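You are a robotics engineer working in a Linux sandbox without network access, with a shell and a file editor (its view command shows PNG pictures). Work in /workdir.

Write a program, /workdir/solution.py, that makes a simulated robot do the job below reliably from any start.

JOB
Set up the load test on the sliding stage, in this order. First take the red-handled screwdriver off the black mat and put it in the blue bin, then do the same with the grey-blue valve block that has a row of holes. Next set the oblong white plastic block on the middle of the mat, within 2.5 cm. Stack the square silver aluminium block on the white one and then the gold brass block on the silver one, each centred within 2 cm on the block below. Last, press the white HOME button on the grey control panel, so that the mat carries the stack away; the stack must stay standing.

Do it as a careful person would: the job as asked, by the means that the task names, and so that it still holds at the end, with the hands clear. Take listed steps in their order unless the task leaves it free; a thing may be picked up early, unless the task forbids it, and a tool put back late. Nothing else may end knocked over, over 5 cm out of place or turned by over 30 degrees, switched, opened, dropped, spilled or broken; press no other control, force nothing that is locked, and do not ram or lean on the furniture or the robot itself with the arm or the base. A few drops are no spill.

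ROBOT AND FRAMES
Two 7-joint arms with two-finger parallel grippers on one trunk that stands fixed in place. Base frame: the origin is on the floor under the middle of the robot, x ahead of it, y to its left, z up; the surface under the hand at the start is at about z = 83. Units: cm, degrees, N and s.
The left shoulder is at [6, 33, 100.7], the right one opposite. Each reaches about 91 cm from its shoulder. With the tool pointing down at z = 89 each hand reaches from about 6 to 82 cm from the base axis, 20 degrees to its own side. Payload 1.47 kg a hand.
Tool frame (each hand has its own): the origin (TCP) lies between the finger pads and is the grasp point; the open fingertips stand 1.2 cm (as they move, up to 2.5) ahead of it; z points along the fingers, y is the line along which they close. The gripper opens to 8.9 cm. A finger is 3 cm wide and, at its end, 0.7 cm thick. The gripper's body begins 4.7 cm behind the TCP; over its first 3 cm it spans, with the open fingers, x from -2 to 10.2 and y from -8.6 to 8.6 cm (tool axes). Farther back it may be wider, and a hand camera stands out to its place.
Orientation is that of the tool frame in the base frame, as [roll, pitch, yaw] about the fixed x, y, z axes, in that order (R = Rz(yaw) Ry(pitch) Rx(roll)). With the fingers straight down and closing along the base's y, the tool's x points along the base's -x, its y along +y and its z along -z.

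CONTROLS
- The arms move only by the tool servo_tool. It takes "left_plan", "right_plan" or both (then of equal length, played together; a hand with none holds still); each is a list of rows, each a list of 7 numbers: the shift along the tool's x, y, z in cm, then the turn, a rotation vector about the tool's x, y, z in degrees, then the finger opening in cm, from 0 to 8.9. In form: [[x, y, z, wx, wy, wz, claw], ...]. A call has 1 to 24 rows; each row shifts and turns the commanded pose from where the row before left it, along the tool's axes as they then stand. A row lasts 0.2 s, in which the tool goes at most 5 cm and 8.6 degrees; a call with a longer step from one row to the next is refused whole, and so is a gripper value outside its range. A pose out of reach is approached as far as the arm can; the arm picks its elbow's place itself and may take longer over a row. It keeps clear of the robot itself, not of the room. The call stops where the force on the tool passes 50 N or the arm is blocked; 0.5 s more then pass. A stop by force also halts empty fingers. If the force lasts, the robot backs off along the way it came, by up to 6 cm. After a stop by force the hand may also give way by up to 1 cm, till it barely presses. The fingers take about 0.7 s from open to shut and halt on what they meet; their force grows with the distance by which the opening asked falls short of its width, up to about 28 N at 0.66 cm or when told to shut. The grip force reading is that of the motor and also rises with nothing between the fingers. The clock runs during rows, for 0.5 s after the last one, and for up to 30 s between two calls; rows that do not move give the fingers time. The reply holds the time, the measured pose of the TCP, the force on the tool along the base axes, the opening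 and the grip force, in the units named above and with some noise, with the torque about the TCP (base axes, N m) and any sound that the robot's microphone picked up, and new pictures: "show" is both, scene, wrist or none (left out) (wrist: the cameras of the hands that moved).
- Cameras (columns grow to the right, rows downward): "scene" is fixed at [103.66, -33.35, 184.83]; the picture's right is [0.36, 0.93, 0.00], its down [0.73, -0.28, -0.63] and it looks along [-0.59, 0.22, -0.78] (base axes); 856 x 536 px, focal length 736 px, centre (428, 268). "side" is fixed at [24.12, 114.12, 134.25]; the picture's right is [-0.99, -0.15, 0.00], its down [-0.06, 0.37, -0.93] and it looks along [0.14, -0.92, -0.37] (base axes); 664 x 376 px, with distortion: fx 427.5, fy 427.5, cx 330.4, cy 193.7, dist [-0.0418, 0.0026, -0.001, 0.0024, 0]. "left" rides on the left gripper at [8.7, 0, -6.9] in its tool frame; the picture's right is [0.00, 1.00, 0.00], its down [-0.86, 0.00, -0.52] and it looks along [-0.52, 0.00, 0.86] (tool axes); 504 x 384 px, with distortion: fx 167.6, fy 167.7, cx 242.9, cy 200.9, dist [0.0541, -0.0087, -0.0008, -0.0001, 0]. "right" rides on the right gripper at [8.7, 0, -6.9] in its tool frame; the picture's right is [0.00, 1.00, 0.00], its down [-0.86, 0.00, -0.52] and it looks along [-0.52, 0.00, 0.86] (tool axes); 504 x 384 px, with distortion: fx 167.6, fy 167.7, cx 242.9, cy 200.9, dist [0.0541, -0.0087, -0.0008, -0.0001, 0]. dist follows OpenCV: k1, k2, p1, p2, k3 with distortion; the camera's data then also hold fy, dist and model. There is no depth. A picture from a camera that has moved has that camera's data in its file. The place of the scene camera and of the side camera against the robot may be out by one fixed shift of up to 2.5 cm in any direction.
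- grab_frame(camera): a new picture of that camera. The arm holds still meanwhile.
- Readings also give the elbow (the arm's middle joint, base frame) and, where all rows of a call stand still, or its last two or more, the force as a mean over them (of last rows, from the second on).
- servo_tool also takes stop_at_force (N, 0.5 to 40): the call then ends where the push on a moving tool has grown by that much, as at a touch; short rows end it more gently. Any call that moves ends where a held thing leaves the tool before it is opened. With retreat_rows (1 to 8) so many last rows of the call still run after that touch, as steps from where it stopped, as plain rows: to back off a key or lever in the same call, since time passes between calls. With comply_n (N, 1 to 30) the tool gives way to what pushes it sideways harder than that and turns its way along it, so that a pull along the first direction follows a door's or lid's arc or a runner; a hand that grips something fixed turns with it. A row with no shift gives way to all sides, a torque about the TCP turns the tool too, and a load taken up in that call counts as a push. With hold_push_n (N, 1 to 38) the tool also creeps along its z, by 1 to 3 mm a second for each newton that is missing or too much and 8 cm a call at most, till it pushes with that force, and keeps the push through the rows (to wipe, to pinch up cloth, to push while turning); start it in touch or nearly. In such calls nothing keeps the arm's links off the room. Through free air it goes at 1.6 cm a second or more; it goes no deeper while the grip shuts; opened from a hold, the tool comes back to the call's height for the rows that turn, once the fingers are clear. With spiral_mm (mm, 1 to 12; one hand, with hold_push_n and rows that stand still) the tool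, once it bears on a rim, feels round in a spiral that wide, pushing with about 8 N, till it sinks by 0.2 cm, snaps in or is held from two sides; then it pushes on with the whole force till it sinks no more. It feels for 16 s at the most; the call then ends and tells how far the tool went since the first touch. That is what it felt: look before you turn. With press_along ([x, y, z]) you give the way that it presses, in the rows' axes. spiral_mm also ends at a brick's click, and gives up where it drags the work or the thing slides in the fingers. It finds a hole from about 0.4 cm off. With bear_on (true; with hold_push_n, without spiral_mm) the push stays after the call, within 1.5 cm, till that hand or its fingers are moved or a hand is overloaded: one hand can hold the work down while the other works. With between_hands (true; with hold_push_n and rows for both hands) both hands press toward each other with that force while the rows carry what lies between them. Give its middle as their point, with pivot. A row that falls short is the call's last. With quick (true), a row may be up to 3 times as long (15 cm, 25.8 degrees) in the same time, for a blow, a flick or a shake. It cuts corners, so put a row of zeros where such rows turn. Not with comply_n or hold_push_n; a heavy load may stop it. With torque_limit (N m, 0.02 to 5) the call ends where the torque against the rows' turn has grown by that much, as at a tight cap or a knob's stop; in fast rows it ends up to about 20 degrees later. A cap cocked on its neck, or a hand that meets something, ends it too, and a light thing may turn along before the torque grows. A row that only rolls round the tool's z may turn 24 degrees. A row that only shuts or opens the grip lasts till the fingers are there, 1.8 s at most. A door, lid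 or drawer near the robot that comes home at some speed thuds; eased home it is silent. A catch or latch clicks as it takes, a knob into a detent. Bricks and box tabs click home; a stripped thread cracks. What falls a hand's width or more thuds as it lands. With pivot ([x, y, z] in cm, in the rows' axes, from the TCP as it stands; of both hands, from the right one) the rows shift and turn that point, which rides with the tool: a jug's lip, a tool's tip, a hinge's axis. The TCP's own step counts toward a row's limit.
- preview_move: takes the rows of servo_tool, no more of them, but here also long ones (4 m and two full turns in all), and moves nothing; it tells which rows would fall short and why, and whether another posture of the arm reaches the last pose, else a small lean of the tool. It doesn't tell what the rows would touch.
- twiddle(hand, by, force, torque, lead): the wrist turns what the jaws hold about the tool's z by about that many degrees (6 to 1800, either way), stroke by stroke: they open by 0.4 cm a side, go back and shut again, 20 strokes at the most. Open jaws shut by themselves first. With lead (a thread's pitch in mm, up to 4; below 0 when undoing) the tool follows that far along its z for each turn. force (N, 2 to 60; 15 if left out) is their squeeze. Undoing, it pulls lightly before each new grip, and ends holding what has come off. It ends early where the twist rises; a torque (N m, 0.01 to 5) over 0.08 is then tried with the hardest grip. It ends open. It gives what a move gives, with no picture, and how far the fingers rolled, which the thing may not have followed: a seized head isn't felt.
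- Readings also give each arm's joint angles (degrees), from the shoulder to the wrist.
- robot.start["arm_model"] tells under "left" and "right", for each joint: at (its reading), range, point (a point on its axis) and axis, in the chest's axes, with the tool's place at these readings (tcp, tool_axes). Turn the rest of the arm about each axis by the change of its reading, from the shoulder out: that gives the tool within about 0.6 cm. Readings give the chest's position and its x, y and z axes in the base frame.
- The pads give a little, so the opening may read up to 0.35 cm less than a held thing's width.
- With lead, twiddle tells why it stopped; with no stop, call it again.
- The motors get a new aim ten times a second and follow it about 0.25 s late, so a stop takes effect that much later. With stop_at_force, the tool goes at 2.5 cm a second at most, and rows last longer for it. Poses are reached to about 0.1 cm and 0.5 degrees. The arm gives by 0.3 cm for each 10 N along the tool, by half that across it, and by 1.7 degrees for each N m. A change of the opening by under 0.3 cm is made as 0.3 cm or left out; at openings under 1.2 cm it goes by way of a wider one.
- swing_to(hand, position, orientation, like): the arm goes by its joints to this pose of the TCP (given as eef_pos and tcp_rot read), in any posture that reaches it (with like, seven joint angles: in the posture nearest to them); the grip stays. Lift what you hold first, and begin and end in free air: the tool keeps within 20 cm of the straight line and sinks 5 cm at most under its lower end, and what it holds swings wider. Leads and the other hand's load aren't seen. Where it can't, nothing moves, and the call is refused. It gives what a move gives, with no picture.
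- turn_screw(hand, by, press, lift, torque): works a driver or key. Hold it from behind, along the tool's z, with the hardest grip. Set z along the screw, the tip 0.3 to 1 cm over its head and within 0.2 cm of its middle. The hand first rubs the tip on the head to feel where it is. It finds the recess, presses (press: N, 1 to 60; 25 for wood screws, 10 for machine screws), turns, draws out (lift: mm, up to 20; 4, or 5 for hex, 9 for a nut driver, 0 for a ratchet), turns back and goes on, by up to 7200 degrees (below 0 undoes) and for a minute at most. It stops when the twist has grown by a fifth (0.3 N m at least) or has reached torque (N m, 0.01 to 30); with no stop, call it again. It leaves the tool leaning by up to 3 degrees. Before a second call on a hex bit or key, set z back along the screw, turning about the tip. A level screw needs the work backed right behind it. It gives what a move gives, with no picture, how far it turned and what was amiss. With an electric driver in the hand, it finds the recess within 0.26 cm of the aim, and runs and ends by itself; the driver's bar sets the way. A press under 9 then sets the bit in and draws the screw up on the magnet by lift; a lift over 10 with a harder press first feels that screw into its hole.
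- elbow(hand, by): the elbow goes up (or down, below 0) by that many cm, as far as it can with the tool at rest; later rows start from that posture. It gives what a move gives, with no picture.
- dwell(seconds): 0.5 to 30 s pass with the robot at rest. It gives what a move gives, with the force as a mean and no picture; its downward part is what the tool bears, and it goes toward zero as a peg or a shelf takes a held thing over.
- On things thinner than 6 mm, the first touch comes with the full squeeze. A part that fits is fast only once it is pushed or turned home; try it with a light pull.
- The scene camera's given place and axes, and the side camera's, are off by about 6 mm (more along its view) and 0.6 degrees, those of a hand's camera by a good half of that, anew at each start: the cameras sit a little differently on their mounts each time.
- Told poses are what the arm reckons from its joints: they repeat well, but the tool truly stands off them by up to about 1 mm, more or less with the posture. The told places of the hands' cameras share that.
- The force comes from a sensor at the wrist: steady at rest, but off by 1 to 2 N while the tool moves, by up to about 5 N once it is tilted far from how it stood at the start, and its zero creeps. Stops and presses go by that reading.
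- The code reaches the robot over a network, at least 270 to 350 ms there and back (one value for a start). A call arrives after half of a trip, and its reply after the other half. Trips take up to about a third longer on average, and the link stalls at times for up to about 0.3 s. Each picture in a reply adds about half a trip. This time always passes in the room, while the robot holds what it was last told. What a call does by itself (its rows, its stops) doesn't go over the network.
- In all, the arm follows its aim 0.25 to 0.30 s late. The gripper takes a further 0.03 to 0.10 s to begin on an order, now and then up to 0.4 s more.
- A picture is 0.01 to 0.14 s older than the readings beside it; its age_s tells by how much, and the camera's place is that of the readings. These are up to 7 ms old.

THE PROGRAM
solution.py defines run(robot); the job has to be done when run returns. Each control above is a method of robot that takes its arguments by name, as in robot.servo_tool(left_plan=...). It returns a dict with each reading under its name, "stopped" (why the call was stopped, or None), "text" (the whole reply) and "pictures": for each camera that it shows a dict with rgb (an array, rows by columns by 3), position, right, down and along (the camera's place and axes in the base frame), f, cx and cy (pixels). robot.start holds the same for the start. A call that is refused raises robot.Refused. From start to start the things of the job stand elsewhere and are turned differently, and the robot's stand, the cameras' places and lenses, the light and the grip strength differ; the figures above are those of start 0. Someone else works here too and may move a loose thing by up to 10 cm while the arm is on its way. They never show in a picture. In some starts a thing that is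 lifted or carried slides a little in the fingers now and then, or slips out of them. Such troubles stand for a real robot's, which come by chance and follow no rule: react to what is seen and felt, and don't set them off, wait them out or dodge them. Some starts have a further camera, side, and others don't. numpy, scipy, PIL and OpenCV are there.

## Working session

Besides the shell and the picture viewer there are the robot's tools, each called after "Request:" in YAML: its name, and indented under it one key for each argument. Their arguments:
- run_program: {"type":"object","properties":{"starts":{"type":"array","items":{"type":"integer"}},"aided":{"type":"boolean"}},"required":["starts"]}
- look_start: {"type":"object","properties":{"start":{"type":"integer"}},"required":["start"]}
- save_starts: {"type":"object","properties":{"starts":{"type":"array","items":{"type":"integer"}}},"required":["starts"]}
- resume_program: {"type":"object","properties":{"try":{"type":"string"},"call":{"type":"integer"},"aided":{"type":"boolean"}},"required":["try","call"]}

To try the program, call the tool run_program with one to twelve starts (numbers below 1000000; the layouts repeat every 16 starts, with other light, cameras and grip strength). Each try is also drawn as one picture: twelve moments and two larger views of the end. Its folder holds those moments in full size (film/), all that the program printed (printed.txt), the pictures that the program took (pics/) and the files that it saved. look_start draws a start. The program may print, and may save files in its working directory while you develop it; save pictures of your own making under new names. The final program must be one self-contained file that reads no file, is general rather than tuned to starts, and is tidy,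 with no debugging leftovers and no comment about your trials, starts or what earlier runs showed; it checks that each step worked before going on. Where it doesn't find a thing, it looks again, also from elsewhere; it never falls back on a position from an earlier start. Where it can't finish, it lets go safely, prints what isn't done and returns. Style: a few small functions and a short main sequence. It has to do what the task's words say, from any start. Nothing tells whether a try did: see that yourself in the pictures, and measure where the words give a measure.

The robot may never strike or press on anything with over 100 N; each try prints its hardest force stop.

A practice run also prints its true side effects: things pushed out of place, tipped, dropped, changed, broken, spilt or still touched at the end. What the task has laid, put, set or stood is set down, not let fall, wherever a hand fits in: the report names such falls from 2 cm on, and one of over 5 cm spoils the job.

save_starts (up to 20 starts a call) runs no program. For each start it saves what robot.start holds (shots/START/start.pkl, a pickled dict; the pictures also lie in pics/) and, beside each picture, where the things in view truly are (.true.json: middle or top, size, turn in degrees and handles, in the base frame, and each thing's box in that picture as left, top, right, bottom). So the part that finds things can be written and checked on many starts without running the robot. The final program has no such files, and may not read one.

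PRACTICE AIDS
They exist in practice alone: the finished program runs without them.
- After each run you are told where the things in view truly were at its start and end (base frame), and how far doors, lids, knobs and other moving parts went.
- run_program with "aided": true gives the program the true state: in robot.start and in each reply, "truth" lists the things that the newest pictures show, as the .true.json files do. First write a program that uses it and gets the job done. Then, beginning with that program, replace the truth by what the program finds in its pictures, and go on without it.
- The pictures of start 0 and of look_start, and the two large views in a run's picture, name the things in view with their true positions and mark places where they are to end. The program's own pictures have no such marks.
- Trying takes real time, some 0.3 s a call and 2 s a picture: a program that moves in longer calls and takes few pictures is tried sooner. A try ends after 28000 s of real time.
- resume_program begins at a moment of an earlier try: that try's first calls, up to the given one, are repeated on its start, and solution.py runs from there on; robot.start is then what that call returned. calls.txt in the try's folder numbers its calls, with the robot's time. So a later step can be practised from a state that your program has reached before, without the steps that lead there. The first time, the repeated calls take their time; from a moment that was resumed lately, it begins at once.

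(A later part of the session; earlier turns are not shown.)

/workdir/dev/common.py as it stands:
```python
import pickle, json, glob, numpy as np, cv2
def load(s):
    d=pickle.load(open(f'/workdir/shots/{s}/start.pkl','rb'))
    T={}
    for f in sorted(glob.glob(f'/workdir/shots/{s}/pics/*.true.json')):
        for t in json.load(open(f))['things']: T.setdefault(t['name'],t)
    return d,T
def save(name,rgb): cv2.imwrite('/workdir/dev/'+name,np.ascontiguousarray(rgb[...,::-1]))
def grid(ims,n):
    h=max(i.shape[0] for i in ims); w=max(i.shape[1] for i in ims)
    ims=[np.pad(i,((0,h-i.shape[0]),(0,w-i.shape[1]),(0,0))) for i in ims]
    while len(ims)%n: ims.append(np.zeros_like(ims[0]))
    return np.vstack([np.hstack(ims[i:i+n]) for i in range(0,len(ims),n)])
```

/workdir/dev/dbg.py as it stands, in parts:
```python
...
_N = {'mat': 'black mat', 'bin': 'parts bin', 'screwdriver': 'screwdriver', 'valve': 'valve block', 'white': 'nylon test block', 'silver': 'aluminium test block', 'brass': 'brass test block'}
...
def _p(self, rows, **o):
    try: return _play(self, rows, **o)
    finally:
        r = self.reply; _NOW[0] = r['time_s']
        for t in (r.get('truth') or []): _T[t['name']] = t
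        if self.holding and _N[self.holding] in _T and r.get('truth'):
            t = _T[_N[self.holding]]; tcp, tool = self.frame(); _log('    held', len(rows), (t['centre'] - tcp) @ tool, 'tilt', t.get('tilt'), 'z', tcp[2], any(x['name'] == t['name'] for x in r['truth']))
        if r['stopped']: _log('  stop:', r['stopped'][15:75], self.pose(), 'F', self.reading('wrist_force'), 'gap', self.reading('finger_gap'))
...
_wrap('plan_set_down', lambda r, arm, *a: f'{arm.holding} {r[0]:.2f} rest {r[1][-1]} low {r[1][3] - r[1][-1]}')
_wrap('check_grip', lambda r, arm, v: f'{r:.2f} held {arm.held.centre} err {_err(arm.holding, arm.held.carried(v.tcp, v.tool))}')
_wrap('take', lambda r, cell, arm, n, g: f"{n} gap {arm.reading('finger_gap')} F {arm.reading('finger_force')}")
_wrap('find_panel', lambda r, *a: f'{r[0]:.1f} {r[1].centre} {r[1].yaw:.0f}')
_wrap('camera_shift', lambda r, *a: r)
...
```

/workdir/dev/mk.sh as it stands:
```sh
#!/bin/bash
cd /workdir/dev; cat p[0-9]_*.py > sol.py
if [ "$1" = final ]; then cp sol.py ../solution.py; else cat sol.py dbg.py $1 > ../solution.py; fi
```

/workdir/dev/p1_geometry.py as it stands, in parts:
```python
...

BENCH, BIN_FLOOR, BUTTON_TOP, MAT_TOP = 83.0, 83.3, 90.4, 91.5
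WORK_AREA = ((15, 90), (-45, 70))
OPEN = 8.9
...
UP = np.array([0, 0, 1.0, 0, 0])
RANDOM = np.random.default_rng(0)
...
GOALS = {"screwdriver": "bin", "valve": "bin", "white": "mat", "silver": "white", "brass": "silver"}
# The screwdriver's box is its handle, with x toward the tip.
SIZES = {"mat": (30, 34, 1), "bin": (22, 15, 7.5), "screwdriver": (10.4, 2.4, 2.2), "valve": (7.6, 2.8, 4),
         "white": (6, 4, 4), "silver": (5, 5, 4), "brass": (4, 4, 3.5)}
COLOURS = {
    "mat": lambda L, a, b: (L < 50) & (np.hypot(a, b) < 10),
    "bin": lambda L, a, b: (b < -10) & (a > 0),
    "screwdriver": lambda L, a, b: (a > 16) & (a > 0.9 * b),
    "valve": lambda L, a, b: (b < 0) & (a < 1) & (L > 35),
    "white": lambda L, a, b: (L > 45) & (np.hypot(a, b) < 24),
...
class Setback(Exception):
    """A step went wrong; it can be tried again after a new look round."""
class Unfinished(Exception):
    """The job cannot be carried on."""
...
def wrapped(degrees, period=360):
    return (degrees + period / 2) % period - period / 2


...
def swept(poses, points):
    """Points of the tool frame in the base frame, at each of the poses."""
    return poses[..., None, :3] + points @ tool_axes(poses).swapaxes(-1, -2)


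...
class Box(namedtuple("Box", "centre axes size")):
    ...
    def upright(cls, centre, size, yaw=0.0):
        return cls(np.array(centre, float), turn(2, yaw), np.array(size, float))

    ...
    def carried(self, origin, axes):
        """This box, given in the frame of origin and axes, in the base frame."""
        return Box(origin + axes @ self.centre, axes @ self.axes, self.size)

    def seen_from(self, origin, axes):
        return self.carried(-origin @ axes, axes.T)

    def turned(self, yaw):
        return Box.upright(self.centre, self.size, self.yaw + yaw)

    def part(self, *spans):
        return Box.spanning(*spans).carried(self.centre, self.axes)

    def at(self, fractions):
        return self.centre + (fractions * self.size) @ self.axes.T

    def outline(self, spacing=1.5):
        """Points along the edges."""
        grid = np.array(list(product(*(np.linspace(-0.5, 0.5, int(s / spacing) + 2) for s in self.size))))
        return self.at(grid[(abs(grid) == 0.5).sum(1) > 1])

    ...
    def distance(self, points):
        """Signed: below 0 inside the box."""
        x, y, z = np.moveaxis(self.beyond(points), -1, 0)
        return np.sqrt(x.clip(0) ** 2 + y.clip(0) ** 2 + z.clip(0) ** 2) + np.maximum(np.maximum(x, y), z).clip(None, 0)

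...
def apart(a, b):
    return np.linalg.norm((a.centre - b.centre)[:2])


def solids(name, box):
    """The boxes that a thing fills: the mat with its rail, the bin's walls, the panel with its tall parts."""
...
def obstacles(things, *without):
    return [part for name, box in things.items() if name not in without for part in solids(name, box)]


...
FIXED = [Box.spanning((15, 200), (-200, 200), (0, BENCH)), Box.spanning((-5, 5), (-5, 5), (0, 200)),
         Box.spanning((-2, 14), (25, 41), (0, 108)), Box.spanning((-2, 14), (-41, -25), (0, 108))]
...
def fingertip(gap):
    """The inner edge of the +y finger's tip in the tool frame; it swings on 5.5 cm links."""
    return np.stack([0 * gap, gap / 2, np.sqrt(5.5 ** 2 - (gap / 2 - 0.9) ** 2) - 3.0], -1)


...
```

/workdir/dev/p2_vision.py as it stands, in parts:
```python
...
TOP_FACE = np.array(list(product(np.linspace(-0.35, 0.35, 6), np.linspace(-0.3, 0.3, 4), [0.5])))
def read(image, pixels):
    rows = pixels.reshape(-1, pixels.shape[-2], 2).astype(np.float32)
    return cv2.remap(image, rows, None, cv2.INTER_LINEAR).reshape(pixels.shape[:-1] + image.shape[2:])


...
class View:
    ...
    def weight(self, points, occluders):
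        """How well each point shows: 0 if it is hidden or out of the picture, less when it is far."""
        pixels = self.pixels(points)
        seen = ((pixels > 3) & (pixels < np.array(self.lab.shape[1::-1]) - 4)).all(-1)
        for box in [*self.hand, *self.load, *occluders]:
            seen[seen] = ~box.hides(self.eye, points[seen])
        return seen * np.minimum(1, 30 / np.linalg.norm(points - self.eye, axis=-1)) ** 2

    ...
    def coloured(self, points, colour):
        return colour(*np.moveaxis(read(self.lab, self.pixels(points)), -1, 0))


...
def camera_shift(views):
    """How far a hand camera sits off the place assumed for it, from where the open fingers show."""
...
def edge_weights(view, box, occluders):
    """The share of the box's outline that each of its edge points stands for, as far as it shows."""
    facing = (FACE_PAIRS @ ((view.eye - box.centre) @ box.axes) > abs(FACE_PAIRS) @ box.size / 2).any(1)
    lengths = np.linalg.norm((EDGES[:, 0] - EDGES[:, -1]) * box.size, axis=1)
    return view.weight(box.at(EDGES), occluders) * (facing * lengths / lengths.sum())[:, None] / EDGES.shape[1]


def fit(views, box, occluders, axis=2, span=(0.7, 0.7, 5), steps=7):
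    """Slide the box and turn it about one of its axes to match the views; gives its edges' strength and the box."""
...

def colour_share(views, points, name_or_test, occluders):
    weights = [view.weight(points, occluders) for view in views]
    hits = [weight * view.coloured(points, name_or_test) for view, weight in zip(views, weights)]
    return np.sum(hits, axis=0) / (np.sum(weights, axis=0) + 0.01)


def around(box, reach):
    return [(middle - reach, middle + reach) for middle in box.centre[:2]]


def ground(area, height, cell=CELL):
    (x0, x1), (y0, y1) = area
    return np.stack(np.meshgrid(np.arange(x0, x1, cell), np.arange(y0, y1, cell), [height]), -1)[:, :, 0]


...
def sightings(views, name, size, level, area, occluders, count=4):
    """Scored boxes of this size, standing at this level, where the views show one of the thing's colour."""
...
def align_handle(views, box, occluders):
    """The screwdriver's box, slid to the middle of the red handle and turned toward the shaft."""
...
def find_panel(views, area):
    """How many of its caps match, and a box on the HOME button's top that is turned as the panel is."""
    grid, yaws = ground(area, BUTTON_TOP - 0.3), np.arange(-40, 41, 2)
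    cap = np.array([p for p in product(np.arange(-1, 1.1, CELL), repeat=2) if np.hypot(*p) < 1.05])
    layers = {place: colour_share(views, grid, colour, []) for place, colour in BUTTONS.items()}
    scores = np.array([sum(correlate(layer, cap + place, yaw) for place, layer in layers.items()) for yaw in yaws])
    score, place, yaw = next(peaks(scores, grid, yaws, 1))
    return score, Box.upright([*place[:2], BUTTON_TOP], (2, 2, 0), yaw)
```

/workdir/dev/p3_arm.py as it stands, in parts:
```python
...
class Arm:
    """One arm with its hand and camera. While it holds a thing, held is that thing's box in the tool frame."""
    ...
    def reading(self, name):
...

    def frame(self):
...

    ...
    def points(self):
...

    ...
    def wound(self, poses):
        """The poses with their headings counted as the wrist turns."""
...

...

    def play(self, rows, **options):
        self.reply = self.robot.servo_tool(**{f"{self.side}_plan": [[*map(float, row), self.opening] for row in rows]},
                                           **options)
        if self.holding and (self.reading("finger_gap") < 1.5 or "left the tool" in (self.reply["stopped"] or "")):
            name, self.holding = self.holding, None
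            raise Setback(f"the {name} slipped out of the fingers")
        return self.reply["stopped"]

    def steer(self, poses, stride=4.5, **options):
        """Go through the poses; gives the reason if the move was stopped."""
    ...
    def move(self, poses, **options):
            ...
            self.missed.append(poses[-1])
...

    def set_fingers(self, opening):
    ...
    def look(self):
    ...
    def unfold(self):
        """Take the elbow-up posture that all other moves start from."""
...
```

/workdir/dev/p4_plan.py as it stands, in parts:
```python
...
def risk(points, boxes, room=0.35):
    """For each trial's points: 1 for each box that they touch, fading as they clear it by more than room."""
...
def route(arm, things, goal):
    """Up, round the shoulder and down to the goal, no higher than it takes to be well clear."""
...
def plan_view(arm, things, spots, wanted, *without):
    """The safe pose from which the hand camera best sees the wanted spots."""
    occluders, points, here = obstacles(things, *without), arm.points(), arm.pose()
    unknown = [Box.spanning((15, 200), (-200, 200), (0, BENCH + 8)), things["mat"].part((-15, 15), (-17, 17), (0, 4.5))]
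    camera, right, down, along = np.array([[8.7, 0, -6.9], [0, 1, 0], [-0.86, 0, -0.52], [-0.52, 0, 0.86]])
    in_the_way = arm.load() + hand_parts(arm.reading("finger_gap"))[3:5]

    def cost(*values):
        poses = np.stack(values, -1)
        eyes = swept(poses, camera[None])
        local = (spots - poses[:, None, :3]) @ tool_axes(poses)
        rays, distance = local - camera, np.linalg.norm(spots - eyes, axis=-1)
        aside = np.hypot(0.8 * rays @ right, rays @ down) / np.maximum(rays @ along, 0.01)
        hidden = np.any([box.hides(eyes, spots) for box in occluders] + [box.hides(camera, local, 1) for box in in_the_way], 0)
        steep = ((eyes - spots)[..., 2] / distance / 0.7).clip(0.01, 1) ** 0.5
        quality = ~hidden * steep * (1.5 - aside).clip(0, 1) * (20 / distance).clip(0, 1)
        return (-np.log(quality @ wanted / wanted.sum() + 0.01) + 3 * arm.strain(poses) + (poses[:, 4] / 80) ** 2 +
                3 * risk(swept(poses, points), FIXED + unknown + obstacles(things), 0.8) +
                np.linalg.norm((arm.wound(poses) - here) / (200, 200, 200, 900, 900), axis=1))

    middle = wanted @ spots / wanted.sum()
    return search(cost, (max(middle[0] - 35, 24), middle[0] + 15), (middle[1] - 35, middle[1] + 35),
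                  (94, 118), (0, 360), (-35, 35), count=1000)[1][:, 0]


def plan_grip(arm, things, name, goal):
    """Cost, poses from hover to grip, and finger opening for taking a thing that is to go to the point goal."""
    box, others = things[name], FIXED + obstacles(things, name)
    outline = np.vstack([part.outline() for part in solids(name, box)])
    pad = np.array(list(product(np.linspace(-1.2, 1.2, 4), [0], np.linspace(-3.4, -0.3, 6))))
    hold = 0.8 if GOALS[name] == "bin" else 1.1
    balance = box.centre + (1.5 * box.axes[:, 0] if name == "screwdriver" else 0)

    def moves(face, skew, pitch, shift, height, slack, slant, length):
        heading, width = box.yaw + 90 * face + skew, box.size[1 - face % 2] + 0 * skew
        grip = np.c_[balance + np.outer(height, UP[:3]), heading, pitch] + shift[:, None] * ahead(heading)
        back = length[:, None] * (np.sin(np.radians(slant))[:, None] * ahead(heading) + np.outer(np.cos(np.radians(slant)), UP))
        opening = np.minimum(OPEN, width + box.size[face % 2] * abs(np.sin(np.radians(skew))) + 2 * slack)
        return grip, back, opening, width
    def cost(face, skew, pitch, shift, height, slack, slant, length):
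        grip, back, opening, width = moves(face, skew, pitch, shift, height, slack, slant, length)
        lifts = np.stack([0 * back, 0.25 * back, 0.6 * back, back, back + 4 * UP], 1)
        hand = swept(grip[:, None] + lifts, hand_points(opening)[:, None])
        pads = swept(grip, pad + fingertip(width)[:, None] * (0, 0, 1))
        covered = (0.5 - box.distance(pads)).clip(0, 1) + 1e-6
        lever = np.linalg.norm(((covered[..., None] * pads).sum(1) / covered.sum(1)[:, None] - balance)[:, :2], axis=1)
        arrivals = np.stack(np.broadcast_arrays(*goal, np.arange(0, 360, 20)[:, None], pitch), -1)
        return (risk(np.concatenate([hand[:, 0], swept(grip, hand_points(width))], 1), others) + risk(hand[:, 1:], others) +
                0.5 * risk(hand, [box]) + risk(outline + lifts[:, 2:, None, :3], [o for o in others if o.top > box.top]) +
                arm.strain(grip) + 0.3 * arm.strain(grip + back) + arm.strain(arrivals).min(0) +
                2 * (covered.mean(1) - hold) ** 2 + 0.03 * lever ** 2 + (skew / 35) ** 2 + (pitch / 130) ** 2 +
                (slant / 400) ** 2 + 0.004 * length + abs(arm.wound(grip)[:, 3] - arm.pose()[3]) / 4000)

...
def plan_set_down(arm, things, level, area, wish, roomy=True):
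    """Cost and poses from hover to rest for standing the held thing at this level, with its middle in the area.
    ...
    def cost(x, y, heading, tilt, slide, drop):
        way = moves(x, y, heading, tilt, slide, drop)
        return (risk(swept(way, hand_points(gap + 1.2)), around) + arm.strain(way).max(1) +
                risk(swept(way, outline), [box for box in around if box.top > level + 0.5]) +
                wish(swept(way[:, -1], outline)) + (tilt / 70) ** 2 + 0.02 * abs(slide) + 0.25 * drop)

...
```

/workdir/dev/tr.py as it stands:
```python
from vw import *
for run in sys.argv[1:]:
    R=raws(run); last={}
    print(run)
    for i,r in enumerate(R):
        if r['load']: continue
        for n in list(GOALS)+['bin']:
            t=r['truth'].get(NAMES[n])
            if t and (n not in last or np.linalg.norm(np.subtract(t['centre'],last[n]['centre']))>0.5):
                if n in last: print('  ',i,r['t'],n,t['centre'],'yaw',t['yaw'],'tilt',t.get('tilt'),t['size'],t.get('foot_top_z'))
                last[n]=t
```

```bash
cd /workdir/dev; cat > sub.py <<'E'
def sub(f,a,b):
    p=open(f).read(); assert p.count(a)==1,(f,a,p.count(a)); open(f,'w').write(p.replace(a,b))
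E
python - <<'E'
from sub import sub
sub('p1_geometry.py','83.0, 83.3, 90.4, 91.5','83.0, 83.4, 90.0, 91.5')
sub('p1_geometry.py','WORK_AREA = ((15, 90), (-45, 70))','WORK_AREA = ((15, 92), (-45, 70))')
sub('p2_vision.py','ground(area, BUTTON_TOP - 0.3)','ground(area, BUTTON_TOP)')
sub('p2_vision.py','Box.upright([*place[:2], BUTTON_TOP], (2, 2, 0), yaw)','Box.upright(place, (2, 2, 0), yaw)')
sub('p2_vision.py','''def colour_share(views, points, name_or_test, occluders):
    weights = [view.weight(points, occluders) for view in views]
    hits = [weight * view.coloured(points, name_or_test)''','''def colour_share(views, points, colour, occluders):
    weights = [view.weight(points, occluders) for view in views]
    hits = [weight * view.coloured(points, colour)''')
sub('p3_arm.py','''    def play(self''','''    def detour(self, poses):
        """A small cost for the way to the poses."""
        return np.linalg.norm((self.wound(poses) - self.pose()) / (200, 200, 200, 900, 900), axis=-1)

    def play(self''')
sub('p4_plan.py','''                3 * risk(swept(poses, points), FIXED + unknown + obstacles(things), 0.8) +
                np.linalg.norm((arm.wound(poses) - here) / (200, 200, 200, 900, 900), axis=1))''','''                3 * risk(swept(poses, points), FIXED + unknown + obstacles(things), 0.8) + arm.detour(poses))''')
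sub('p4_plan.py','occluders, points, here = obstacles(things, *without), arm.points(), arm.pose()','occluders, points = obstacles(things, *without), arm.points()')
sub('p4_plan.py','abs(arm.wound(grip)[:, 3] - arm.pose()[3]) / 4000)','0.2 * arm.detour(grip))')
sub('p4_plan.py','wish(swept(way[:, -1], outline)) + (tilt / 70)','wish(swept(way[:, -1], outline)) + arm.detour(way[:, 0]) + (tilt / 70)')
sub('p4_plan.py','hold = 0.8 if GOALS[name] == "bin" else 1.1','hold = {"screwdriver": 0.5, "valve": 0.75}.get(name, 0.9)')
E
cat > p5_find.py <<'E'
# ---------------------------------------------------------------- finding things

# High poses that overlook the bench; each arm rests at its last one.
LOOKOUTS = {"right": np.array([(38, -20, 114, -30, 0), (32, -42, 112, -90, 0), (30, -48, 116, -80, 0)], float),
            "left": np.array([(42, 5, 112, 160, -20), (42, -12, 110, 45, 0), (36, 5, 110, 20, 0), (40, 30, 114, 110, 0),
                              (42, 42, 114, 55, 0)], float)}


class Cell:
    """The robot's arms, the boxes of the things that stand about, and the first views of the bench."""

    def __init__(self, robot):
        self.left, self.right = self.arms = Arm(robot, "left"), Arm(robot, "right")
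        self.things, self.overview, self.found_before = {}, [], set()

    def missing(self):
        return [name for name in SIZES if name not in [*self.things, self.left.holding, self.right.holding]]

    def go(self, arm, pose):
        arm.move(route(arm, self.things, pose), stride=3 if arm.holding else 4.5)


def candidates(cell, views, name):
    """Scored boxes for a thing: near its last place if that is known, otherwise on anything it may stand on."""
    things, others, sizes = cell.things, obstacles(cell.things, name), [SIZES[name]]
    if name in things:
        yield fit(views, things[name], others)
        places, sizes = [(things[name].foot, around(things[name], 11 + things[name].size[0] / 2))], [things[name].size]
    else:
        places = [(MAT_TOP - 1 if name == "mat" else BENCH, WORK_AREA)]
        places += [(things[below].top, around(things[below], 3 + things[below].size[1] / 2))
                   for below in ("mat", "white", "silver") if below in things and name in GOALS]
        if name in cell.found_before and name in GOALS and name != "screwdriver":
            sizes = {size for size in permutations(SIZES[name]) if size[0] >= size[1]}
    for (level, area), size in product(places, sizes):
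        yield from sightings(views, name, size, level, area, others)


def identify(cell, views, names):
    """Update the boxes of these things, the best matches first; one that doesn't show where it should is lost."""
    things = cell.things
    names = [name for name in names if name not in things or
             np.sum([edge_weights(view, things[name], obstacles(things, name)) for view in views]) > 0.25]
    found = [(score, name, box) for name in names for score, box in candidates(cell, views, name)]
    for name in names:
        things.pop(name, None)
    for score, name, box in sorted(found, key=lambda sighting: -sighting[0]):
        taken = name in GOALS and any(things[other].distance(box.centre) < 0.5 for other in GOALS if other in things)
        if score > 0.55 and name not in things and not taken:
            things[name] = align_handle(views, box, obstacles(things)) if name == "screwdriver" else box
            cell.found_before.add(name)


def look_over(cell, arm, spots, wanted, *without):
    cell.go(arm, plan_view(arm, cell.things, spots, wanted, *without))
    return arm.look()


def track(cell, view, name):
    """Update a thing's box from a view; gives how it has shifted."""
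    before = cell.things[name]
    identify(cell, [view], [name])
    if name not in cell.things:
        raise Setback(f"the {name} is not where it was")
    return cell.things[name].centre - before.centre


def inspect(cell, arm, name):
    """Look closely at a thing and update its box."""
    spots = cell.things[name].at(TOP_FACE * (1.4, 1.6, 1))
    track(cell, look_over(cell, arm, spots, np.ones(len(spots)), name), name)


def tour(cell, arm):
    """Views from about the arm's lookouts; the fingers in them also tell where its camera sits."""
    views = []
    for pose in LOOKOUTS[arm.side]:
        cell.go(arm, pose + RANDOM.uniform(-1, 1, 5) * (2, 2, 0, 10, 5))
        views.append(arm.look())
    shift = camera_shift(views)
    arm.camera_shift = arm.camera_shift + shift
    for view in views:
        view.eye = view.eye + view.tool @ shift
    return views


def explore(cell):
    """Find the panel, the mat and the bin from high above; gives the views."""
    cell.overview += tour(cell, cell.right) + tour(cell, cell.left)
    cell.things["panel"] = find_panel(cell.overview, ((10, 60), (-70, -10)))
    identify(cell, cell.overview, ["mat"])
    identify(cell, cell.overview, ["bin"])
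    if "mat" not in cell.things:
        raise Setback("the mat was not found")
    return list(cell.overview)


def survey(cell):
    """Look where least has been seen so far, below the left hand first, till every thing is found."""
    things, focus = cell.things, cell.left.pose()[:2]
    views = [] if "mat" in things and "panel" in things else explore(cell)
    spots = np.vstack([ground(((22, 85), (-35, 65)), BENCH + 4, 4).reshape(-1, 3),
                       ground(around(things["mat"], 14), MAT_TOP + 4, 4).reshape(-1, 3)])
    spots = spots[solids("mat", things["mat"])[1].distance(spots) > 2]
    interest = np.where(spots[:, 0] < things["mat"].centre[0] + 3, 0.05, 0.01)
    interest += (not views) * np.exp(-(np.linalg.norm(spots[:, :2] - focus, axis=1) / 12) ** 2)
    for _ in range(4):
        for _ in range(3):
            seen = sum(view.weight(spots, obstacles(things)) for view in views)
            views.append(look_over(cell, cell.left, spots, interest * np.exp(-2.5 * seen)))
        identify(cell, views, [name for name in SIZES if name in things] + cell.missing())
        identify(cell, views, cell.missing())
        if not cell.missing():
            return
    raise Unfinished(f"the {' and the '.join(cell.missing())} could not be found")


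E
cat > p6_job.py <<'E'
# ---------------------------------------------------------------- the job

def in_place(things, name):
    box, below = things.get(name), things.get(GOALS[name])
    if box is None or below is None:
        return False
    if GOALS[name] == "bin":
        return all(below.distance(part.centre) < 0 for part in solids(name, box))
    return abs(box.foot - below.top) < 0.5 and apart(box, below) < 1.2


def park(cell, arm):
    cell.go(arm, LOOKOUTS[arm.side][-1])


def take(cell, arm, name, goal):
    """Grip a thing that is to go to the point goal, and lift it."""
    for _ in range(3):
        _, (hover, grip), arm.opening = plan_grip(arm, cell.things, name, goal)
        cell.go(arm, hover)
        shift = track(cell, arm.look(), name)
        if np.linalg.norm(shift) < 0.8:
            break
    box, opening = cell.things[name], arm.opening
    try:
        arm.move([grip + [*shift, 0, 0]], stride=0.5, stop_at_force=8)
        held = box.turned(wrapped(grip[3] - box.yaw, 90)).seen_from(*arm.frame())
        arm.set_fingers(0)
        if abs(arm.reading("finger_gap") - abs(held.axes[1]) @ held.size) > 0.6:
            arm.set_fingers(opening)
            raise Setback(f"the fingers did not close on the {name}")
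        arm.holding, arm.held = name, held._replace(centre=held.centre * (1, 0, 1))
        del cell.things[name]
    finally:
        arm.move([hover], stride=1.5)


def check_grip(arm, view):
    """Find how the held thing sits between the fingers; gives how it has slid."""
    before = arm.held.carried(view.tcp, view.tool)
    load, view.load = view.load, []
    score, box = fit([view], before, [], abs(arm.held.axes[1]).argmax(), (1.2, 1.2, 12), 11)
    view.load = load
    if score < 0.5 or arm.holding == "screwdriver":
        return np.zeros(3)
    arm.held = box.seen_from(view.tcp, view.tool)
    return box.centre - before.centre


def set_down(arm, things, level, way):
    """Lower the held thing along the way till it touches, let go and draw back."""
    try:
        if not arm.steer(way[1:4], stride=0.5, stop_at_force=6):
            arm.steer([*way[4:], way[-1] - 2.2 * UP], stride=0.25, stop_at_force=4)
        box = arm.held.carried(*arm.frame())
        if not -1.2 < box.foot - level < 1.7:
            arm.missed.append(way[-1])
            raise Setback(f"the {arm.holding} did not come to rest where it should")
        things[arm.holding] = Box.upright([*box.centre[:2], level + box.size[2] / 2], box.size, box.yaw)
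        arm.holding = None
        arm.set_fingers(min(OPEN, arm.reading("finger_gap") + 1.4))
    finally:
        arm.move([pose for pose in way[::-1] if pose[2] > arm.pose()[2]] or way[:1], stride=1.5)


def deliver(cell, arm):
    """Put the held thing where it belongs, and look at it there."""
    things, name, target = cell.things, arm.holding, GOALS[arm.holding]
    for _ in range(3):
        below = things[target]
        if target == "bin":
            level = BIN_FLOOR
            _, way = plan_set_down(arm, things, level, around(below, 9),
                                   lambda points: 5 * below.distance(points).max(1).clip(0), roomy=False)
        else:
            level = below.top
            _, way = plan_set_down(arm, things, level, around(below, 0),
                                   lambda points: np.ptp(points @ things["mat"].axes, axis=1) @ (0.15, 0.07, 0))
        cell.go(arm, way[0])
        view = arm.look()
        shift = track(cell, view, target) - check_grip(arm, view)
        if np.linalg.norm(shift[:2]) < 0.8:
            break
    set_down(arm, things, level, way + [*shift, 0, 0])
    inspect(cell, arm, name)


def set_aside(cell, arm):
    """Stand the held thing on a clear spot of the bench that the left hand reaches with ease."""
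    def wish(points):
        bare = colour_share(cell.overview, points * (1, 1, 0) + (0, 0, BENCH), COLOURS["wood"], [])
        return 3 * (1 - bare.mean(1)) + risk(points, obstacles(cell.things), 3)

    _, way = plan_set_down(arm, cell.things, BENCH, ((30, 50), (-15, 25)), wish)
    cell.go(arm, way[0])
    set_down(arm, cell.things, BENCH, way + [*-check_grip(arm, arm.look()), 0, 0])


def fetch(cell, name):
    """Take a thing into the left hand, or first clear what lies on it or bring it within that hand's reach."""
    things, left, right = cell.things, cell.left, cell.right
    inspect(cell, left, name)
    on_top = [other for other in GOALS if things[other].foot > things[name].centre[2] and apart(things[other], things[name]) < 4]
    goal, relay = np.r_[things[GOALS[name]].centre[:2], things[GOALS[name]].top + 6], np.array([40, 0, 92])
    if on_top:
        take(cell, left, max(on_top, key=lambda other: things[other].top), relay)
        set_aside(cell, left)
    elif (cost := plan_grip(left, things, name, goal)[0]) > 1.5 and plan_grip(right, things, name, relay)[0] < cost - 1:
        park(cell, left)
        take(cell, right, name, relay)
        set_aside(cell, right)
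        park(cell, right)
    else:
        take(cell, left, name, goal)


def press_home(cell):
    """Press HOME with the right hand's shut fingers."""
    things, arm = cell.things, cell.right
    park(cell, cell.left)
    arm.opening = OPEN
    cell.go(arm, np.r_[things["panel"].centre + (0, 0, 9), things["panel"].yaw - 90, 0])
    home = things["panel"] = find_panel([arm.look()], around(things["panel"], 12))
    arm.set_fingers(0)
    over = np.r_[home.centre + (0, 0, fingertip(0.0)[2] + 1), home.yaw - 90, 0]
    arm.move([over], stride=1.5)
    arm.steer([over - 2.3 * UP], stride=0.2, stop_at_force=8)
    arm.move([over + 6 * UP], stride=1.5)
    park(cell, arm)


def watch_stage(cell):
    """Wait for the mat to come to rest, and see that it has carried the stack away standing."""
    things, arm, start = cell.things, cell.left, cell.things["mat"]
    for _ in range(10):
        arm.robot.dwell(seconds=3)
        before = things["mat"]
        area = (around(start, 20)[0], (start.centre[1] - 22, start.centre[1] + 85))
        things["mat"] = max(sightings([arm.look()], "mat", start.size, start.foot, area, []), key=lambda s: s[0])[1]
        if apart(things["mat"], before) < 1:
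            break
    if apart(things["mat"], start) < 10:
        things["mat"] = start
        raise Setback("the mat did not move")
    for name in STACK:
        things[name] = things[name]._replace(centre=things[name].centre + things["mat"].centre - start.centre)
    spots = np.vstack([things[name].outline() for name in STACK])
    identify(cell, [look_over(cell, arm, spots, np.ones(len(spots)), *STACK)], STACK)
    park(cell, arm)
    if not all(name in things for name in STACK):
        raise Unfinished("the stack did not stay standing")


def work(cell):
    """Do the steps that are due, one after the other."""
    for _ in range(25):
        due = next((name for name in GOALS if not in_place(cell.things, name)), None)
        if cell.right.holding:
            set_aside(cell, cell.right)
            park(cell, cell.right)
        elif cell.left.holding:
            (deliver if cell.left.holding == due else set_aside)(cell, cell.left)
        elif due:
            fetch(cell, due)
        else:
            press_home(cell)
            return watch_stage(cell)
    raise Unfinished("the things would not stay in place")


def run(robot):
    cell = Cell(robot)
    for arm in cell.arms:
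        arm.unfold()
    for _ in range(20):
        try:
            survey(cell)
            work(cell)
            return
        except Setback as setback:
            print(f"Looking again: {setback}")
        except Unfinished as reason:
            print(f"Not done: {reason}")
            return
E
python - <<'E'
from sub import sub
sub('p1_geometry.py','''# The screwdriver's box''','''STACK = ("white", "silver", "brass")
# The screwdriver's box''')
sub('p2_vision.py','''"""How many of its caps match, and a box on the HOME button's top that is turned as the panel is."""''','''"""A box on the HOME button's top that is turned as the panel is."""''')
sub('p2_vision.py','''    return score, Box.upright(place, (2, 2, 0), yaw)''','''    if score < 3:
        raise Setback("the control panel was not found")
    return Box.upright(place, (2, 2, 0), yaw)''')
sub('dbg.py',"f'{r[0]:.1f} {r[1].centre} {r[1].yaw:.0f}'","f'{r.centre} {r.yaw:.0f}'")
sub('dbg.py',"f'{r:.2f} held","f'{r} held")
sub('dbg.py',"        if self.holding and _N[self.holding] in _T and r.get('truth'):","        if False:")
E
./mk.sh; python -c "import sol"; sed -i 's/^        if False:/        if 0:/' dbg.py
```

```text
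(no output)
```

Request:
run_program:
  starts: [0,3]
  aided: true

```text
start 0: the program ran to its end; ended at 545 s after 174 calls; force stops 0; side effects: none; picture: runs/008_start0/film.png
truly, at the start (base frame, cm): screwdriver middle [66.5, 11.2, 92.6], turned -90.0 degrees; parts bin middle [29.0, 50.9, 86.7], turned 14.0 degrees; valve block middle [56.5, 13.2, 93.5], turned -90.0 degrees; nylon test block middle [52.6, -1.0, 85.0], turned -61.0 degrees; black mat top [64.5, 21.2, 91.5], turned -90.0 degrees; aluminium test block middle [34.9, 15.1, 85.0], turned 56.0 degrees; brass test block middle [40.0, 0.1, 84.7], turned 115.0 degrees; home button middle [27.0, -42.0, 89.6], slid to -0.0 (shut 0.0, open 0.4); teach button middle [32.0, -33.0, 89.6], slid to -0.0 (shut 0.0, open 0.4); jog left button middle [27.0, -33.0, 89.6], slid to -0.0 (shut 0.0, open 0.4); recall button middle [32.0, -37.5, 89.6], slid to -0.0 (shut 0.0, open 0.4); 8 mm hex key middle [55.5, -11.0, 83.8], turned -88.0 degrees; jog right button middle [27.0, -37.5, 89.6], slid to -0.0 (shut 0.0, open 0.4); 7 mm hex key middle [56.0, -11.9, 83.8], turned -88.0 degrees; hex key holder middle [58.4, -14.6, 84.2], turned -88.0 degrees; 4 mm hex key middle [58.9, -11.4, 84.8], turned -88.0 degrees
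truly, at the end (base frame, cm): screwdriver middle [28.5, 50.0, 84.5], turned -105.0 degrees; parts bin middle [29.0, 50.9, 86.7], turned 14.0 degrees; valve block middle [31.2, 45.7, 85.4], turned -109.0 degrees; nylon test block middle [64.6, 69.5, 93.5], turned -90.0 degrees; black mat top [64.5, 69.2, 91.5], turned -90.0 degrees; aluminium test block middle [64.6, 69.3, 97.5], turned 0.0 degrees; brass test block middle [64.5, 69.0, 101.2], turned 180.0 degrees; home button middle [27.0, -42.0, 89.6], slid to -0.0 (shut 0.0, open 0.4); emergency stop middle [28.0, -53.0, 91.1], slid to 0.0 (shut 0.0, open 0.8); speed selector middle [32.2, -47.2, 90.1], turned to 0.0 degrees (shut 0.0, open 60.0); cycle button middle [27.0, -46.5, 89.6], slid to -0.0 (shut 0.0, open 0.4); reset button middle [32.0, -42.0, 89.6], slid to -0.0 (shut 0.0, open 0.4); stage power switch middle [37.2, -53.0, 90.1], turned to 60.0 degrees (shut 0.0, open 60.0); recall button middle [32.0, -37.5, 89.6], slid to -0.0 (shut 0.0, open 0.4); jog right button middle [27.0, -37.5, 89.6], slid to -0.0 (shut 0.0, open 0.4); teach button middle [32.0, -33.0, 89.6], slid to -0.0 (shut 0.0, open 0.4)
truly, parts that move: home button slides from 0 (shut) to 4 (open) mm: -0 at the start, -0 to 3.2 on the way, -0 at the end; teach button slides from 0 (shut) to 4 (open) mm: -0 at the start, -0 to -0 on the way, -0 at the end; jog left button slides from 0 (shut) to 4 (open) mm: -0 at the start, -0 to -0 on the way, -0 at the end; recall button slides from 0 (shut) to 4 (open) mm: -0 at the start, -0 to -0 on the way, -0 at the end; jog right button slides from 0 (shut) to 4 (open) mm: -0 at the start, -0 to -0 on the way, -0 at the end; reset button slides from 0 (shut) to 4 (open) mm: -0 at the start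, -0 to -0 on the way, -0 at the end; speed selector turns from 0 (shut) to 60 (open) degrees: 0 at the start, 0 to 0 on the way, 0 at the end; cycle button slides from 0 (shut) to 4 (open) mm: -0 at the start, -0 to -0 on the way, -0 at the end
Looking again: the screwdriver slipped out of the fingers
Looking again: the screwdriver slipped out of the fingers
Looking again: the screwdriver slipped out of the fingers
Looking again: the screwdriver slipped out of the fingers

start 3: the program ran to its end; ended at 218 s after 43 calls; force stops 0; side effects: none; picture: runs/008_start3/film.png
truly, at the start (base frame, cm): screwdriver middle [66.5, 16.2, 92.6], turned -90.0 degrees; parts bin middle [33.7, 50.4, 86.7], turned 63.0 degrees; valve block middle [56.5, 18.2, 93.5], turned -90.0 degrees; nylon test block middle [42.7, -12.0, 85.0], turned 46.0 degrees; black mat top [64.5, 26.2, 91.5], turned -90.0 degrees; aluminium test block middle [55.6, 27.5, 85.0], turned -86.0 degrees; brass test block middle [34.0, -7.7, 84.7], turned 35.0 degrees; home button middle [27.0, -37.0, 89.6], slid to -0.0 (shut 0.0, open 0.4); teach button middle [32.0, -28.0, 89.6], slid to -0.0 (shut 0.0, open 0.4); jog left button middle [27.0, -28.0, 89.6], slid to -0.0 (shut 0.0, open 0.4); recall button middle [32.0, -32.5, 89.6], slid to -0.0 (shut 0.0, open 0.4); jog right button middle [27.0, -32.5, 89.6], slid to -0.0 (shut 0.0, open 0.4)
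truly, at the end (base frame, cm): screwdriver middle [66.5, 16.2, 92.6], turned -90.0 degrees; parts bin middle [33.7, 50.4, 86.7], turned 63.0 degrees; valve block middle [56.5, 18.2, 93.5], turned -90.0 degrees; nylon test block middle [42.7, -12.0, 85.0], turned 46.0 degrees; black mat top [64.5, 26.2, 91.5], turned -90.0 degrees; aluminium test block middle [55.6, 27.5, 85.0], turned -86.0 degrees; brass test block middle [34.0, -7.7, 84.7], turned 35.0 degrees; home button middle [27.0, -37.0, 89.6], slid to -0.0 (shut 0.0, open 0.4); emergency stop middle [28.0, -48.0, 91.1], slid to 0.0 (shut 0.0, open 0.8); stage power switch middle [37.2, -48.0, 90.1], turned to 60.0 degrees (shut 0.0, open 60.0); speed selector middle [32.2, -42.2, 90.1], turned to 0.0 degrees (shut 0.0, open 60.0); cycle button middle [27.0, -41.5, 89.6], slid to -0.0 (shut 0.0, open 0.4); reset button middle [32.0, -37.0, 89.6], slid to -0.0 (shut 0.0, open 0.4); stage control panel plug middle [36.8, -69.0, 93.0], turned -90.0 degrees; recall button middle [32.0, -32.5, 89.6], slid to -0.0 (shut 0.0, open 0.4); jog right button middle [27.0, -32.5, 89.6], slid to -0.0 (shut 0.0, open 0.4)
truly, parts that move: home button slides from 0 (shut) to 4 (open) mm: -0 at the start, -0 to -0 on the way, -0 at the end; teach button slides from 0 (shut) to 4 (open) mm: -0 at the start, -0 to -0 on the way, -0 at the end; jog left button slides from 0 (shut) to 4 (open) mm: -0 at the start, -0 to -0 on the way, -0 at the end; recall button slides from 0 (shut) to 4 (open) mm: -0 at the start, -0 to -0 on the way, -0 at the end; jog right button slides from 0 (shut) to 4 (open) mm: -0 at the start, -0 to -0 on the way, -0 at the end; reset button slides from 0 (shut) to 4 (open) mm: -0 at the start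, -0 to -0 on the way, -0 at the end; speed selector turns from 0 (shut) to 60 (open) degrees: 0 at the start, 0 to 0 on the way, 0 at the end; cycle button slides from 0 (shut) to 4 (open) mm: -0 at the start, -0 to -0 on the way, -0 at the end
Not done: the silver could not be found
```

```bash
cd /workdir/runs; grep -E 'screw|stop|panel|shift' 008_start0/log.txt | cut -c1-170; tail -22 008_start0/log.txt | cut -c1-170; echo; grep -E 'view|silver' 008_start3/log.txt; cd ../dev; python tr.py 008_start0; python vw.py 008_start3 8 9 10 11 12 13
```

```text
[14] camera_shift [ 0.53 -0.43 -0.55] (0s)
[38] camera_shift [-0.51 -0.31  0.56] (0s)
[38] find_panel [ 27. -42.  90.] 0 (1s)
[74]   see screwdriver n=11 0.91 [0.18 0.37 0.  ] 1 | 0.44 [-44.43  32.08  -8.5 ] 14
[104]   see screwdriver n=1 1.14 [ 0.04 -0.13  0.  ] 1 | 0.64 [0.04 2.49 0.  ] 0
[104] plan_grip left screwdriver 0.21 [ 0.02 -1.62  2.32] [91.5   0.03] back [-0.09  3.39  5.93] open 5.0 (1s)
[104] plan_grip left screwdriver 0.21 [ 0.02 -1.3   2.35] [89.6   0.18] back [0.03 4.72 4.97] open 5.6 (1s)
[110]   see screwdriver n=1 0.89 [0.06 0.41 0.  ] -0 | 0.69 [ 0.06 -2.32  0.  ] 0
[118]   stop: 3 (left hand): the held thing left the tool; the commanded p [66.53 17.62 97.62 89.7   0.4 ] F [0.6 0.1 0.3] gap 0.0
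[138]   see screwdriver n=3 1.09 [-0.13  0.31  0.  ] -0 | 0.37 [ 0.38 -5.1   0.  ] 8
[149]   see screwdriver n=1 0.99 [-0.17  0.55  0.  ] -1 | 0.86 [-0.2  -1.95  0.  ] -1
[149] plan_grip left screwdriver 0.20 [-0.03 -1.53  2.34] [87.85  0.06] back [0.17 4.55 6.2 ] open 5.6 (1s)
[149] plan_grip left screwdriver 0.22 [-0.02 -1.84  2.27] [91.09  0.26] back [-0.06  3.22  7.05] open 4.9 (1s)
[154]   see screwdriver n=1 0.89 [0.02 0.64 0.  ] 1 | 0.60 [-0.12  3.55  0.  ] 2
[162]   stop: 3 (left hand): the held thing left the tool; the commanded p [66.92 17.11 97.89 91.1   0.3 ] F [0.  0.9 0. ] gap 0.0
[184]   see screwdriver n=3 1.40 [-0.16  0.07  0.  ] 0 | 0.19 [-0.86 -6.85  0.  ] 177
[196]   see screwdriver n=1 0.87 [-0.34  0.38  0.  ] -1 | 0.07 [-3.36 -3.4   0.  ] 87
[196] plan_grip left screwdriver 0.20 [ 0.   -1.67  2.31] [92.37  0.21] back [-0.05  1.21  5.91] open 5.4 (1s)
[196] plan_grip left screwdriver 0.20 [-0.   -1.55  2.26] [90.37 -0.27] back [-0.01  1.91  5.69] open 4.9 (1s)
[201]   see screwdriver n=1 0.90 [-0.09  0.83  0.  ] 1 | 0.71 [-0.   -2.04  0.  ] 1
[208]   stop: 3 (left hand): the held thing left the tool; the commanded p [66.72 17.73 98.19 90.3  -0.2 ] F [ 0.3  0.7 -0.1] gap 0.0
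[231]   see screwdriver n=3 1.40 [-0.06  0.17  0.  ] 0 | 0.81 [-0.06  3.09  0.  ] 0
[242]   see screwdriver n=1 0.91 [-0.58  0.07  0.  ] -0 | 0.20 [-1.43 -6.81  0.  ] -8
[242] plan_grip left screwdriver 0.19 [-0.   -1.41  2.37] [88.8  -0.08] back [0.01 0.44 6.03] open 5.0 (1s)
[242] plan_grip left screwdriver 0.21 [-0.   -1.72  2.3 ] [90.77 -0.06] back [-0.02  1.58  7.41] open 4.9 (1s)
[248]   see screwdriver n=1 1.00 [-0.07  0.53  0.  ] -0 | 0.04 [-4.22  0.46  0.  ] 90
[255]   stop: 3 (left hand): the held thing left the tool; the commanded p [66.14 17.38 98.53 90.6  -0.3 ] F [0.2 0.7 0.3] gap 0.0
[278]   see screwdriver n=3 1.36 [-0.02  0.21  0.  ] -1 | 0.83 [0.01 3.13 0.  ] 0
[288]   see screwdriver n=1 0.82 [-0.29 -0.22  0.  ] -2 | 0.54 [-0.21  2.58  0.  ] -3
[288] plan_grip left screwdriver 0.19 [-0.04 -1.43  2.32] [85.95  0.12] back [-0.04 -0.6   6.69] open 5.7 (1s)
[288] plan_grip left screwdriver 0.19 [-0.05 -1.69  2.31] [89.1   0.41] back [0.02 1.17 5.94] open 5.5 (1s)
[294]   see screwdriver n=1 0.94 [0.03 0.74 0.  ] -0 | 0.60 [ 0.05 -2.31  0.  ] 1
[301] take screwdriver gap 2.39 F 28.3 (1s)
[301] plan_set_down screwdriver 0.99 rest [29.75 53.21 87.54 74.59  0.8 ] low [  0.12   0.42   3.06   0.   -16.69] (3s)
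[323]   stop: 19 (left hand): the force on the tool changed by as much as  [29.38 53.67 86.98 74.7   0.6 ] F [0.  0.4 0.6] gap 2.36
[331]   see screwdriver n=1 1.12 [-0.    0.06  0.  ] 1 | 0.67 [0.71 2.75 0.  ] -180
[369]   stop: 13 (left hand): the force on the tool changed by as much as  [31.27 45.81 87.35 71.2   1.1 ] F [ 0.1  0.7 -2.1] gap 2.79
[411]   stop: 10 (left hand): the force on the tool changed by as much as  [64.66 20.53 95.2  89.7   1.7 ] F [0.6 0.3 0. ] gap 4.01
[450]   stop: 9 (left hand): the force on the tool changed by as much as w [64.66 21.3  98.99 89.9   2.2 ] F [ 0.3  0.5 -1.9] gap 5.0
[490]   stop: 10 (left hand): the force on the tool changed by as much as  [ 64.58  21.05 102.66  90.     0.1 ] F [-0.1  0.6 -2.5] gap 4.01
[504] find_panel [ 27. -42.  90.] 0 (0s)
[511]   stop: 11 (right hand): the force on the tool changed by as much as [ 27.   -42.01  92.11 -90.     0.3 ] F [-0.7  1.2  2.9] gap 0.0
[461]   see brass n=1 0.75 [0.01 0.07 0.05] 1 | 0.30 [9.18 3.84 0.05] -29
[461] plan_grip left brass 0.22 [-0.04 -0.02  1.5 ] [26.35  0.47] back [-1.51 -0.75  7.06] open 7.0 (2s)
[461] plan_grip left brass 0.23 [0.04 0.02 1.49] [26.1  -0.03] back [2.02 0.99 7.25] open 6.6 (2s)
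[470]   view 48 left [42.  1. 94. 26. -0.] [  -8.    6.   51.  118.   -5.   58. -108.]
[470]   see brass n=1 0.85 [ 0.07 -0.11  0.05] 1 | 0.39 [-3.61 -1.71  0.05] -1
[478] take brass gap 4.01 F 27.7 (2s)
[478] plan_set_down brass 1.15 rest [ 64.6   21.25 102.7   90.    -0.  ] low [0.  0.  1.2 0.  0. ] (0s)
[485]   view 49 left [ 65.  21. 107.  90.   0.] [-12.  30.  36.  64. -17.  90. -70.]
[485]   see silver n=1 1.00 [ 0.03 -0.02  0.  ] -1 | 0.38 [ 6.75 -7.73  0.  ] 1
[485] check_grip [ 0.    0.18 -0.3 ] held [-0.15 -0.    1.75] err [ 0.04  0.23 -0.3 ] 0 (0s)
[490]   stop: 10 (left hand): the force on the tool changed by as much as  [ 64.58  21.05 102.66  90.     0.1 ] F [-0.1  0.6 -2.5] gap 4.01
[497]   view 50 left [ 58.  22. 111.  96.  -2.] [-19.  14.  37.  79.  -7.  89. -67.]
[497]   see brass n=1 1.33 [0.03 0.02 0.05] 0 | 0.49 [-6.34  8.18  0.05] -0
[504]   view 51 right [ 27. -42.  99. -90.   0.] [  0. -55. -17. 153. -14.  81. -98.]
[504] find_panel [ 27. -42.  90.] 0 (0s)
[511]   stop: 11 (right hand): the force on the tool changed by as much as [ 27.   -42.01  92.11 -90.     0.3 ] F [-0.7  1.2  2.9] gap 0.0
[520]   view 52 left [ 42.  42. 114.  55.   0.] [ -36.  -20.   17.  108.    6.   92. -145.]
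[526]   view 53 left [ 42.  42. 114.  55.   0.] [ -36.  -20.   17.  108.    6.   92. -145.]
[532]   view 54 left [ 42.  42. 114.  55.   0.] [ -36.  -20.   17.  108.    6.   92. -145.]
[540]   view 55 left [ 57.  68. 107. 186. -13.] [-42.  18.   7.  81.   5.  70. -31.]
[540]   see brass n=1 1.31 [-0.14  0.01  0.05] 0 | 0.53 [ -4.32 -10.51   0.05] 0
[545] end 127.78420581

[8]   view 0 right [ 39. -21. 114. -40.   3.] [  23.  -25.   -1.  112.   -3.   91. -118.]
[13]   view 1 right [ 34. -42. 112. -89.   4.] [  4. -37. -11. 124. -11.  92. -96.]
[16]   view 2 right [ 31. -50. 116. -89.   2.] [   3.  -35.  -22.  114.  -14.   98. -108.]
[22]   view 3 left [ 41.   6. 112. 156. -21.] [  5. -27.  27. 122.  10.  62.   5.]
[27]   view 4 left [ 40. -13. 110.  48.   1.] [ 31.  26.  36.  65. -16.  94. -70.]
[31]   view 5 left [ 36.   7. 110.  23.   1.] [  10.  -19.   26.  112.    7.   84. -122.]
[36]   view 6 left [ 41.  30. 114. 114.   0.] [-14. -24.  15. 111.   6.  92. -66.]
[40]   view 7 left [ 41.  42. 114.  64.  -2.] [ -10.  -19.   -4.  108.    0.   93. -130.]
[59]   view 8 left [ 35.  53. 100. 307.  11.] [-55. -24.  12. 134.  17.  71.  78.]
[64]   view 9 left [ 36.  45.  97. 309.  31.] [-49. -30.   6. 148.  37.  70.  70.]
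[70]   view 10 left [ 62.  35. 112. 224. -13.] [-26.  10.  31.  84. -15.  78.  51.]
[70]   see silver n=11 0.71 [-12.88 -40.18   0.  ] 41 | 0.62 [  2.06 -10.62   8.5 ] -3
[70]   see silver n=11 0.70 [-12.86 -40.17   0.  ] 42 | 0.66 [  2.07 -10.63   8.5 ] -4
[104]   view 11 left [ 60.  20. 118. 190. -11.] [-18.  14.  43.  71. -16.  90.  32.]
[113]   view 12 left [ 27.  27. 109.  34.  15.] [   4.  -63.   13.  144.    1.   88. -135.]
[121]   view 13 left [ 43. -22.  98.  78. -11.] [ 28.  39.  40.  71. -18.  69. -38.]
[121]   see silver n=14 0.70 [-12.87 -40.15   0.  ] 42 | 0.60 [  2.07 -10.63   8.5 ] -4
[121]   see silver n=14 0.69 [-12.87 -40.15   0.  ] 42 | 0.60 [  2.07 -10.62   8.5 ] -4
[155]   view 14 left [36. 16. 98. 27. 29.] [  11.  -40.   31.  152.   -9.   50. -111.]
[163]   view 15 left [ 56.  23. 111. 133.   5.] [-14.  14.  33.  76. -11.  96. -29.]
[168]   view 16 left [ 53.  12. 114. 125.   1.] [ -7.  12.  38.  75.  -8.  96. -26.]
[168]   see silver n=17 0.69 [ 2.06 -8.18  8.5 ] -4 | 0.62 [-13.53 -39.46   0.  ] 42
[168]   see silver n=17 0.69 [ 2.06 -8.17  8.5 ] -4 | 0.62 [-13.53 -39.46   0.  ] 42
[203]   view 17 left [58.  1. 97. 60. 34.] [ 19.  39.  40.  73. -54.  93. -59.]
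[209]   view 18 left [ 27. -25.  99.  57.  -4.] [ 30.  40.  60.  76. -32.  79. -36.]
[217]   view 19 left [ 25.  22. 118.  26.   5.] [-75.  60. 156. 116. -30. 120. -77.]
[217]   see silver n=20 0.70 [ 2.06 -8.17  8.5 ] -4 | 0.63 [-13.53 -39.44   0.  ] 42
[217]   see silver n=20 0.70 [ 2.06 -8.17  8.5 ] -4 | 0.63 [-13.53 -39.44   0.  ] 42
008_start0
   13 124.1 screwdriver [67.0, 12.2, 92.6] yaw -90.0 tilt 0 [20.0, 2.5, 2.2] [91.5, 93.7]
   18 167.7 screwdriver [67.1, 12.7, 92.6] yaw -89.0 tilt 0 [20.0, 2.5, 2.2] [91.5, 93.7]
   23 213.7 screwdriver [66.5, 13.1, 92.6] yaw -90.0 tilt 0 [20.0, 2.5, 2.2] [91.5, 93.7]
   34 331.3 screwdriver [28.5, 50.0, 84.5] yaw -105.0 tilt 0 [20.0, 2.5, 2.2] [83.4, 85.6]
   38 376.7 valve [31.2, 45.7, 85.4] yaw -109.0 tilt 0 [7.6, 2.8, 4.0] [83.4, 87.4]
   42 417.8 white [64.6, 21.5, 93.5] yaw -90.0 tilt 0 [6.0, 4.0, 4.0] [91.5, 95.5]
   46 456.9 silver [64.6, 21.3, 97.5] yaw 0.0 tilt 0 [5.0, 5.0, 4.0] [95.5, 99.5]
   50 497.1 brass [64.5, 21.0, 101.2] yaw 180.0 tilt 0 [4.0, 4.0, 3.5] [99.5, 103.0]
   52 519.9 white [64.6, 62.4, 93.5] yaw -90.0 tilt 0 [6.0, 4.0, 4.0] [91.5, 95.5]
   52 519.9 silver [64.6, 62.2, 97.5] yaw 0.0 tilt 0 [5.0, 5.0, 4.0] [95.5, 99.5]
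   52 519.9 brass [64.5, 61.9, 101.2] yaw 180.0 tilt 0 [4.0, 4.0, 3.5] [99.5, 103.0]
   53 525.9 white [64.6, 69.5, 93.5] yaw -90.0 tilt 0 [6.0, 4.0, 4.0] [91.5, 95.5]
   53 525.9 silver [64.6, 69.3, 97.5] yaw 0.0 tilt 0 [5.0, 5.0, 4.0] [95.5, 99.5]
   53 525.9 brass [64.5, 69.0, 101.2] yaw 180.0 tilt 0 [4.0, 4.0, 3.5] [99.5, 103.0]
```

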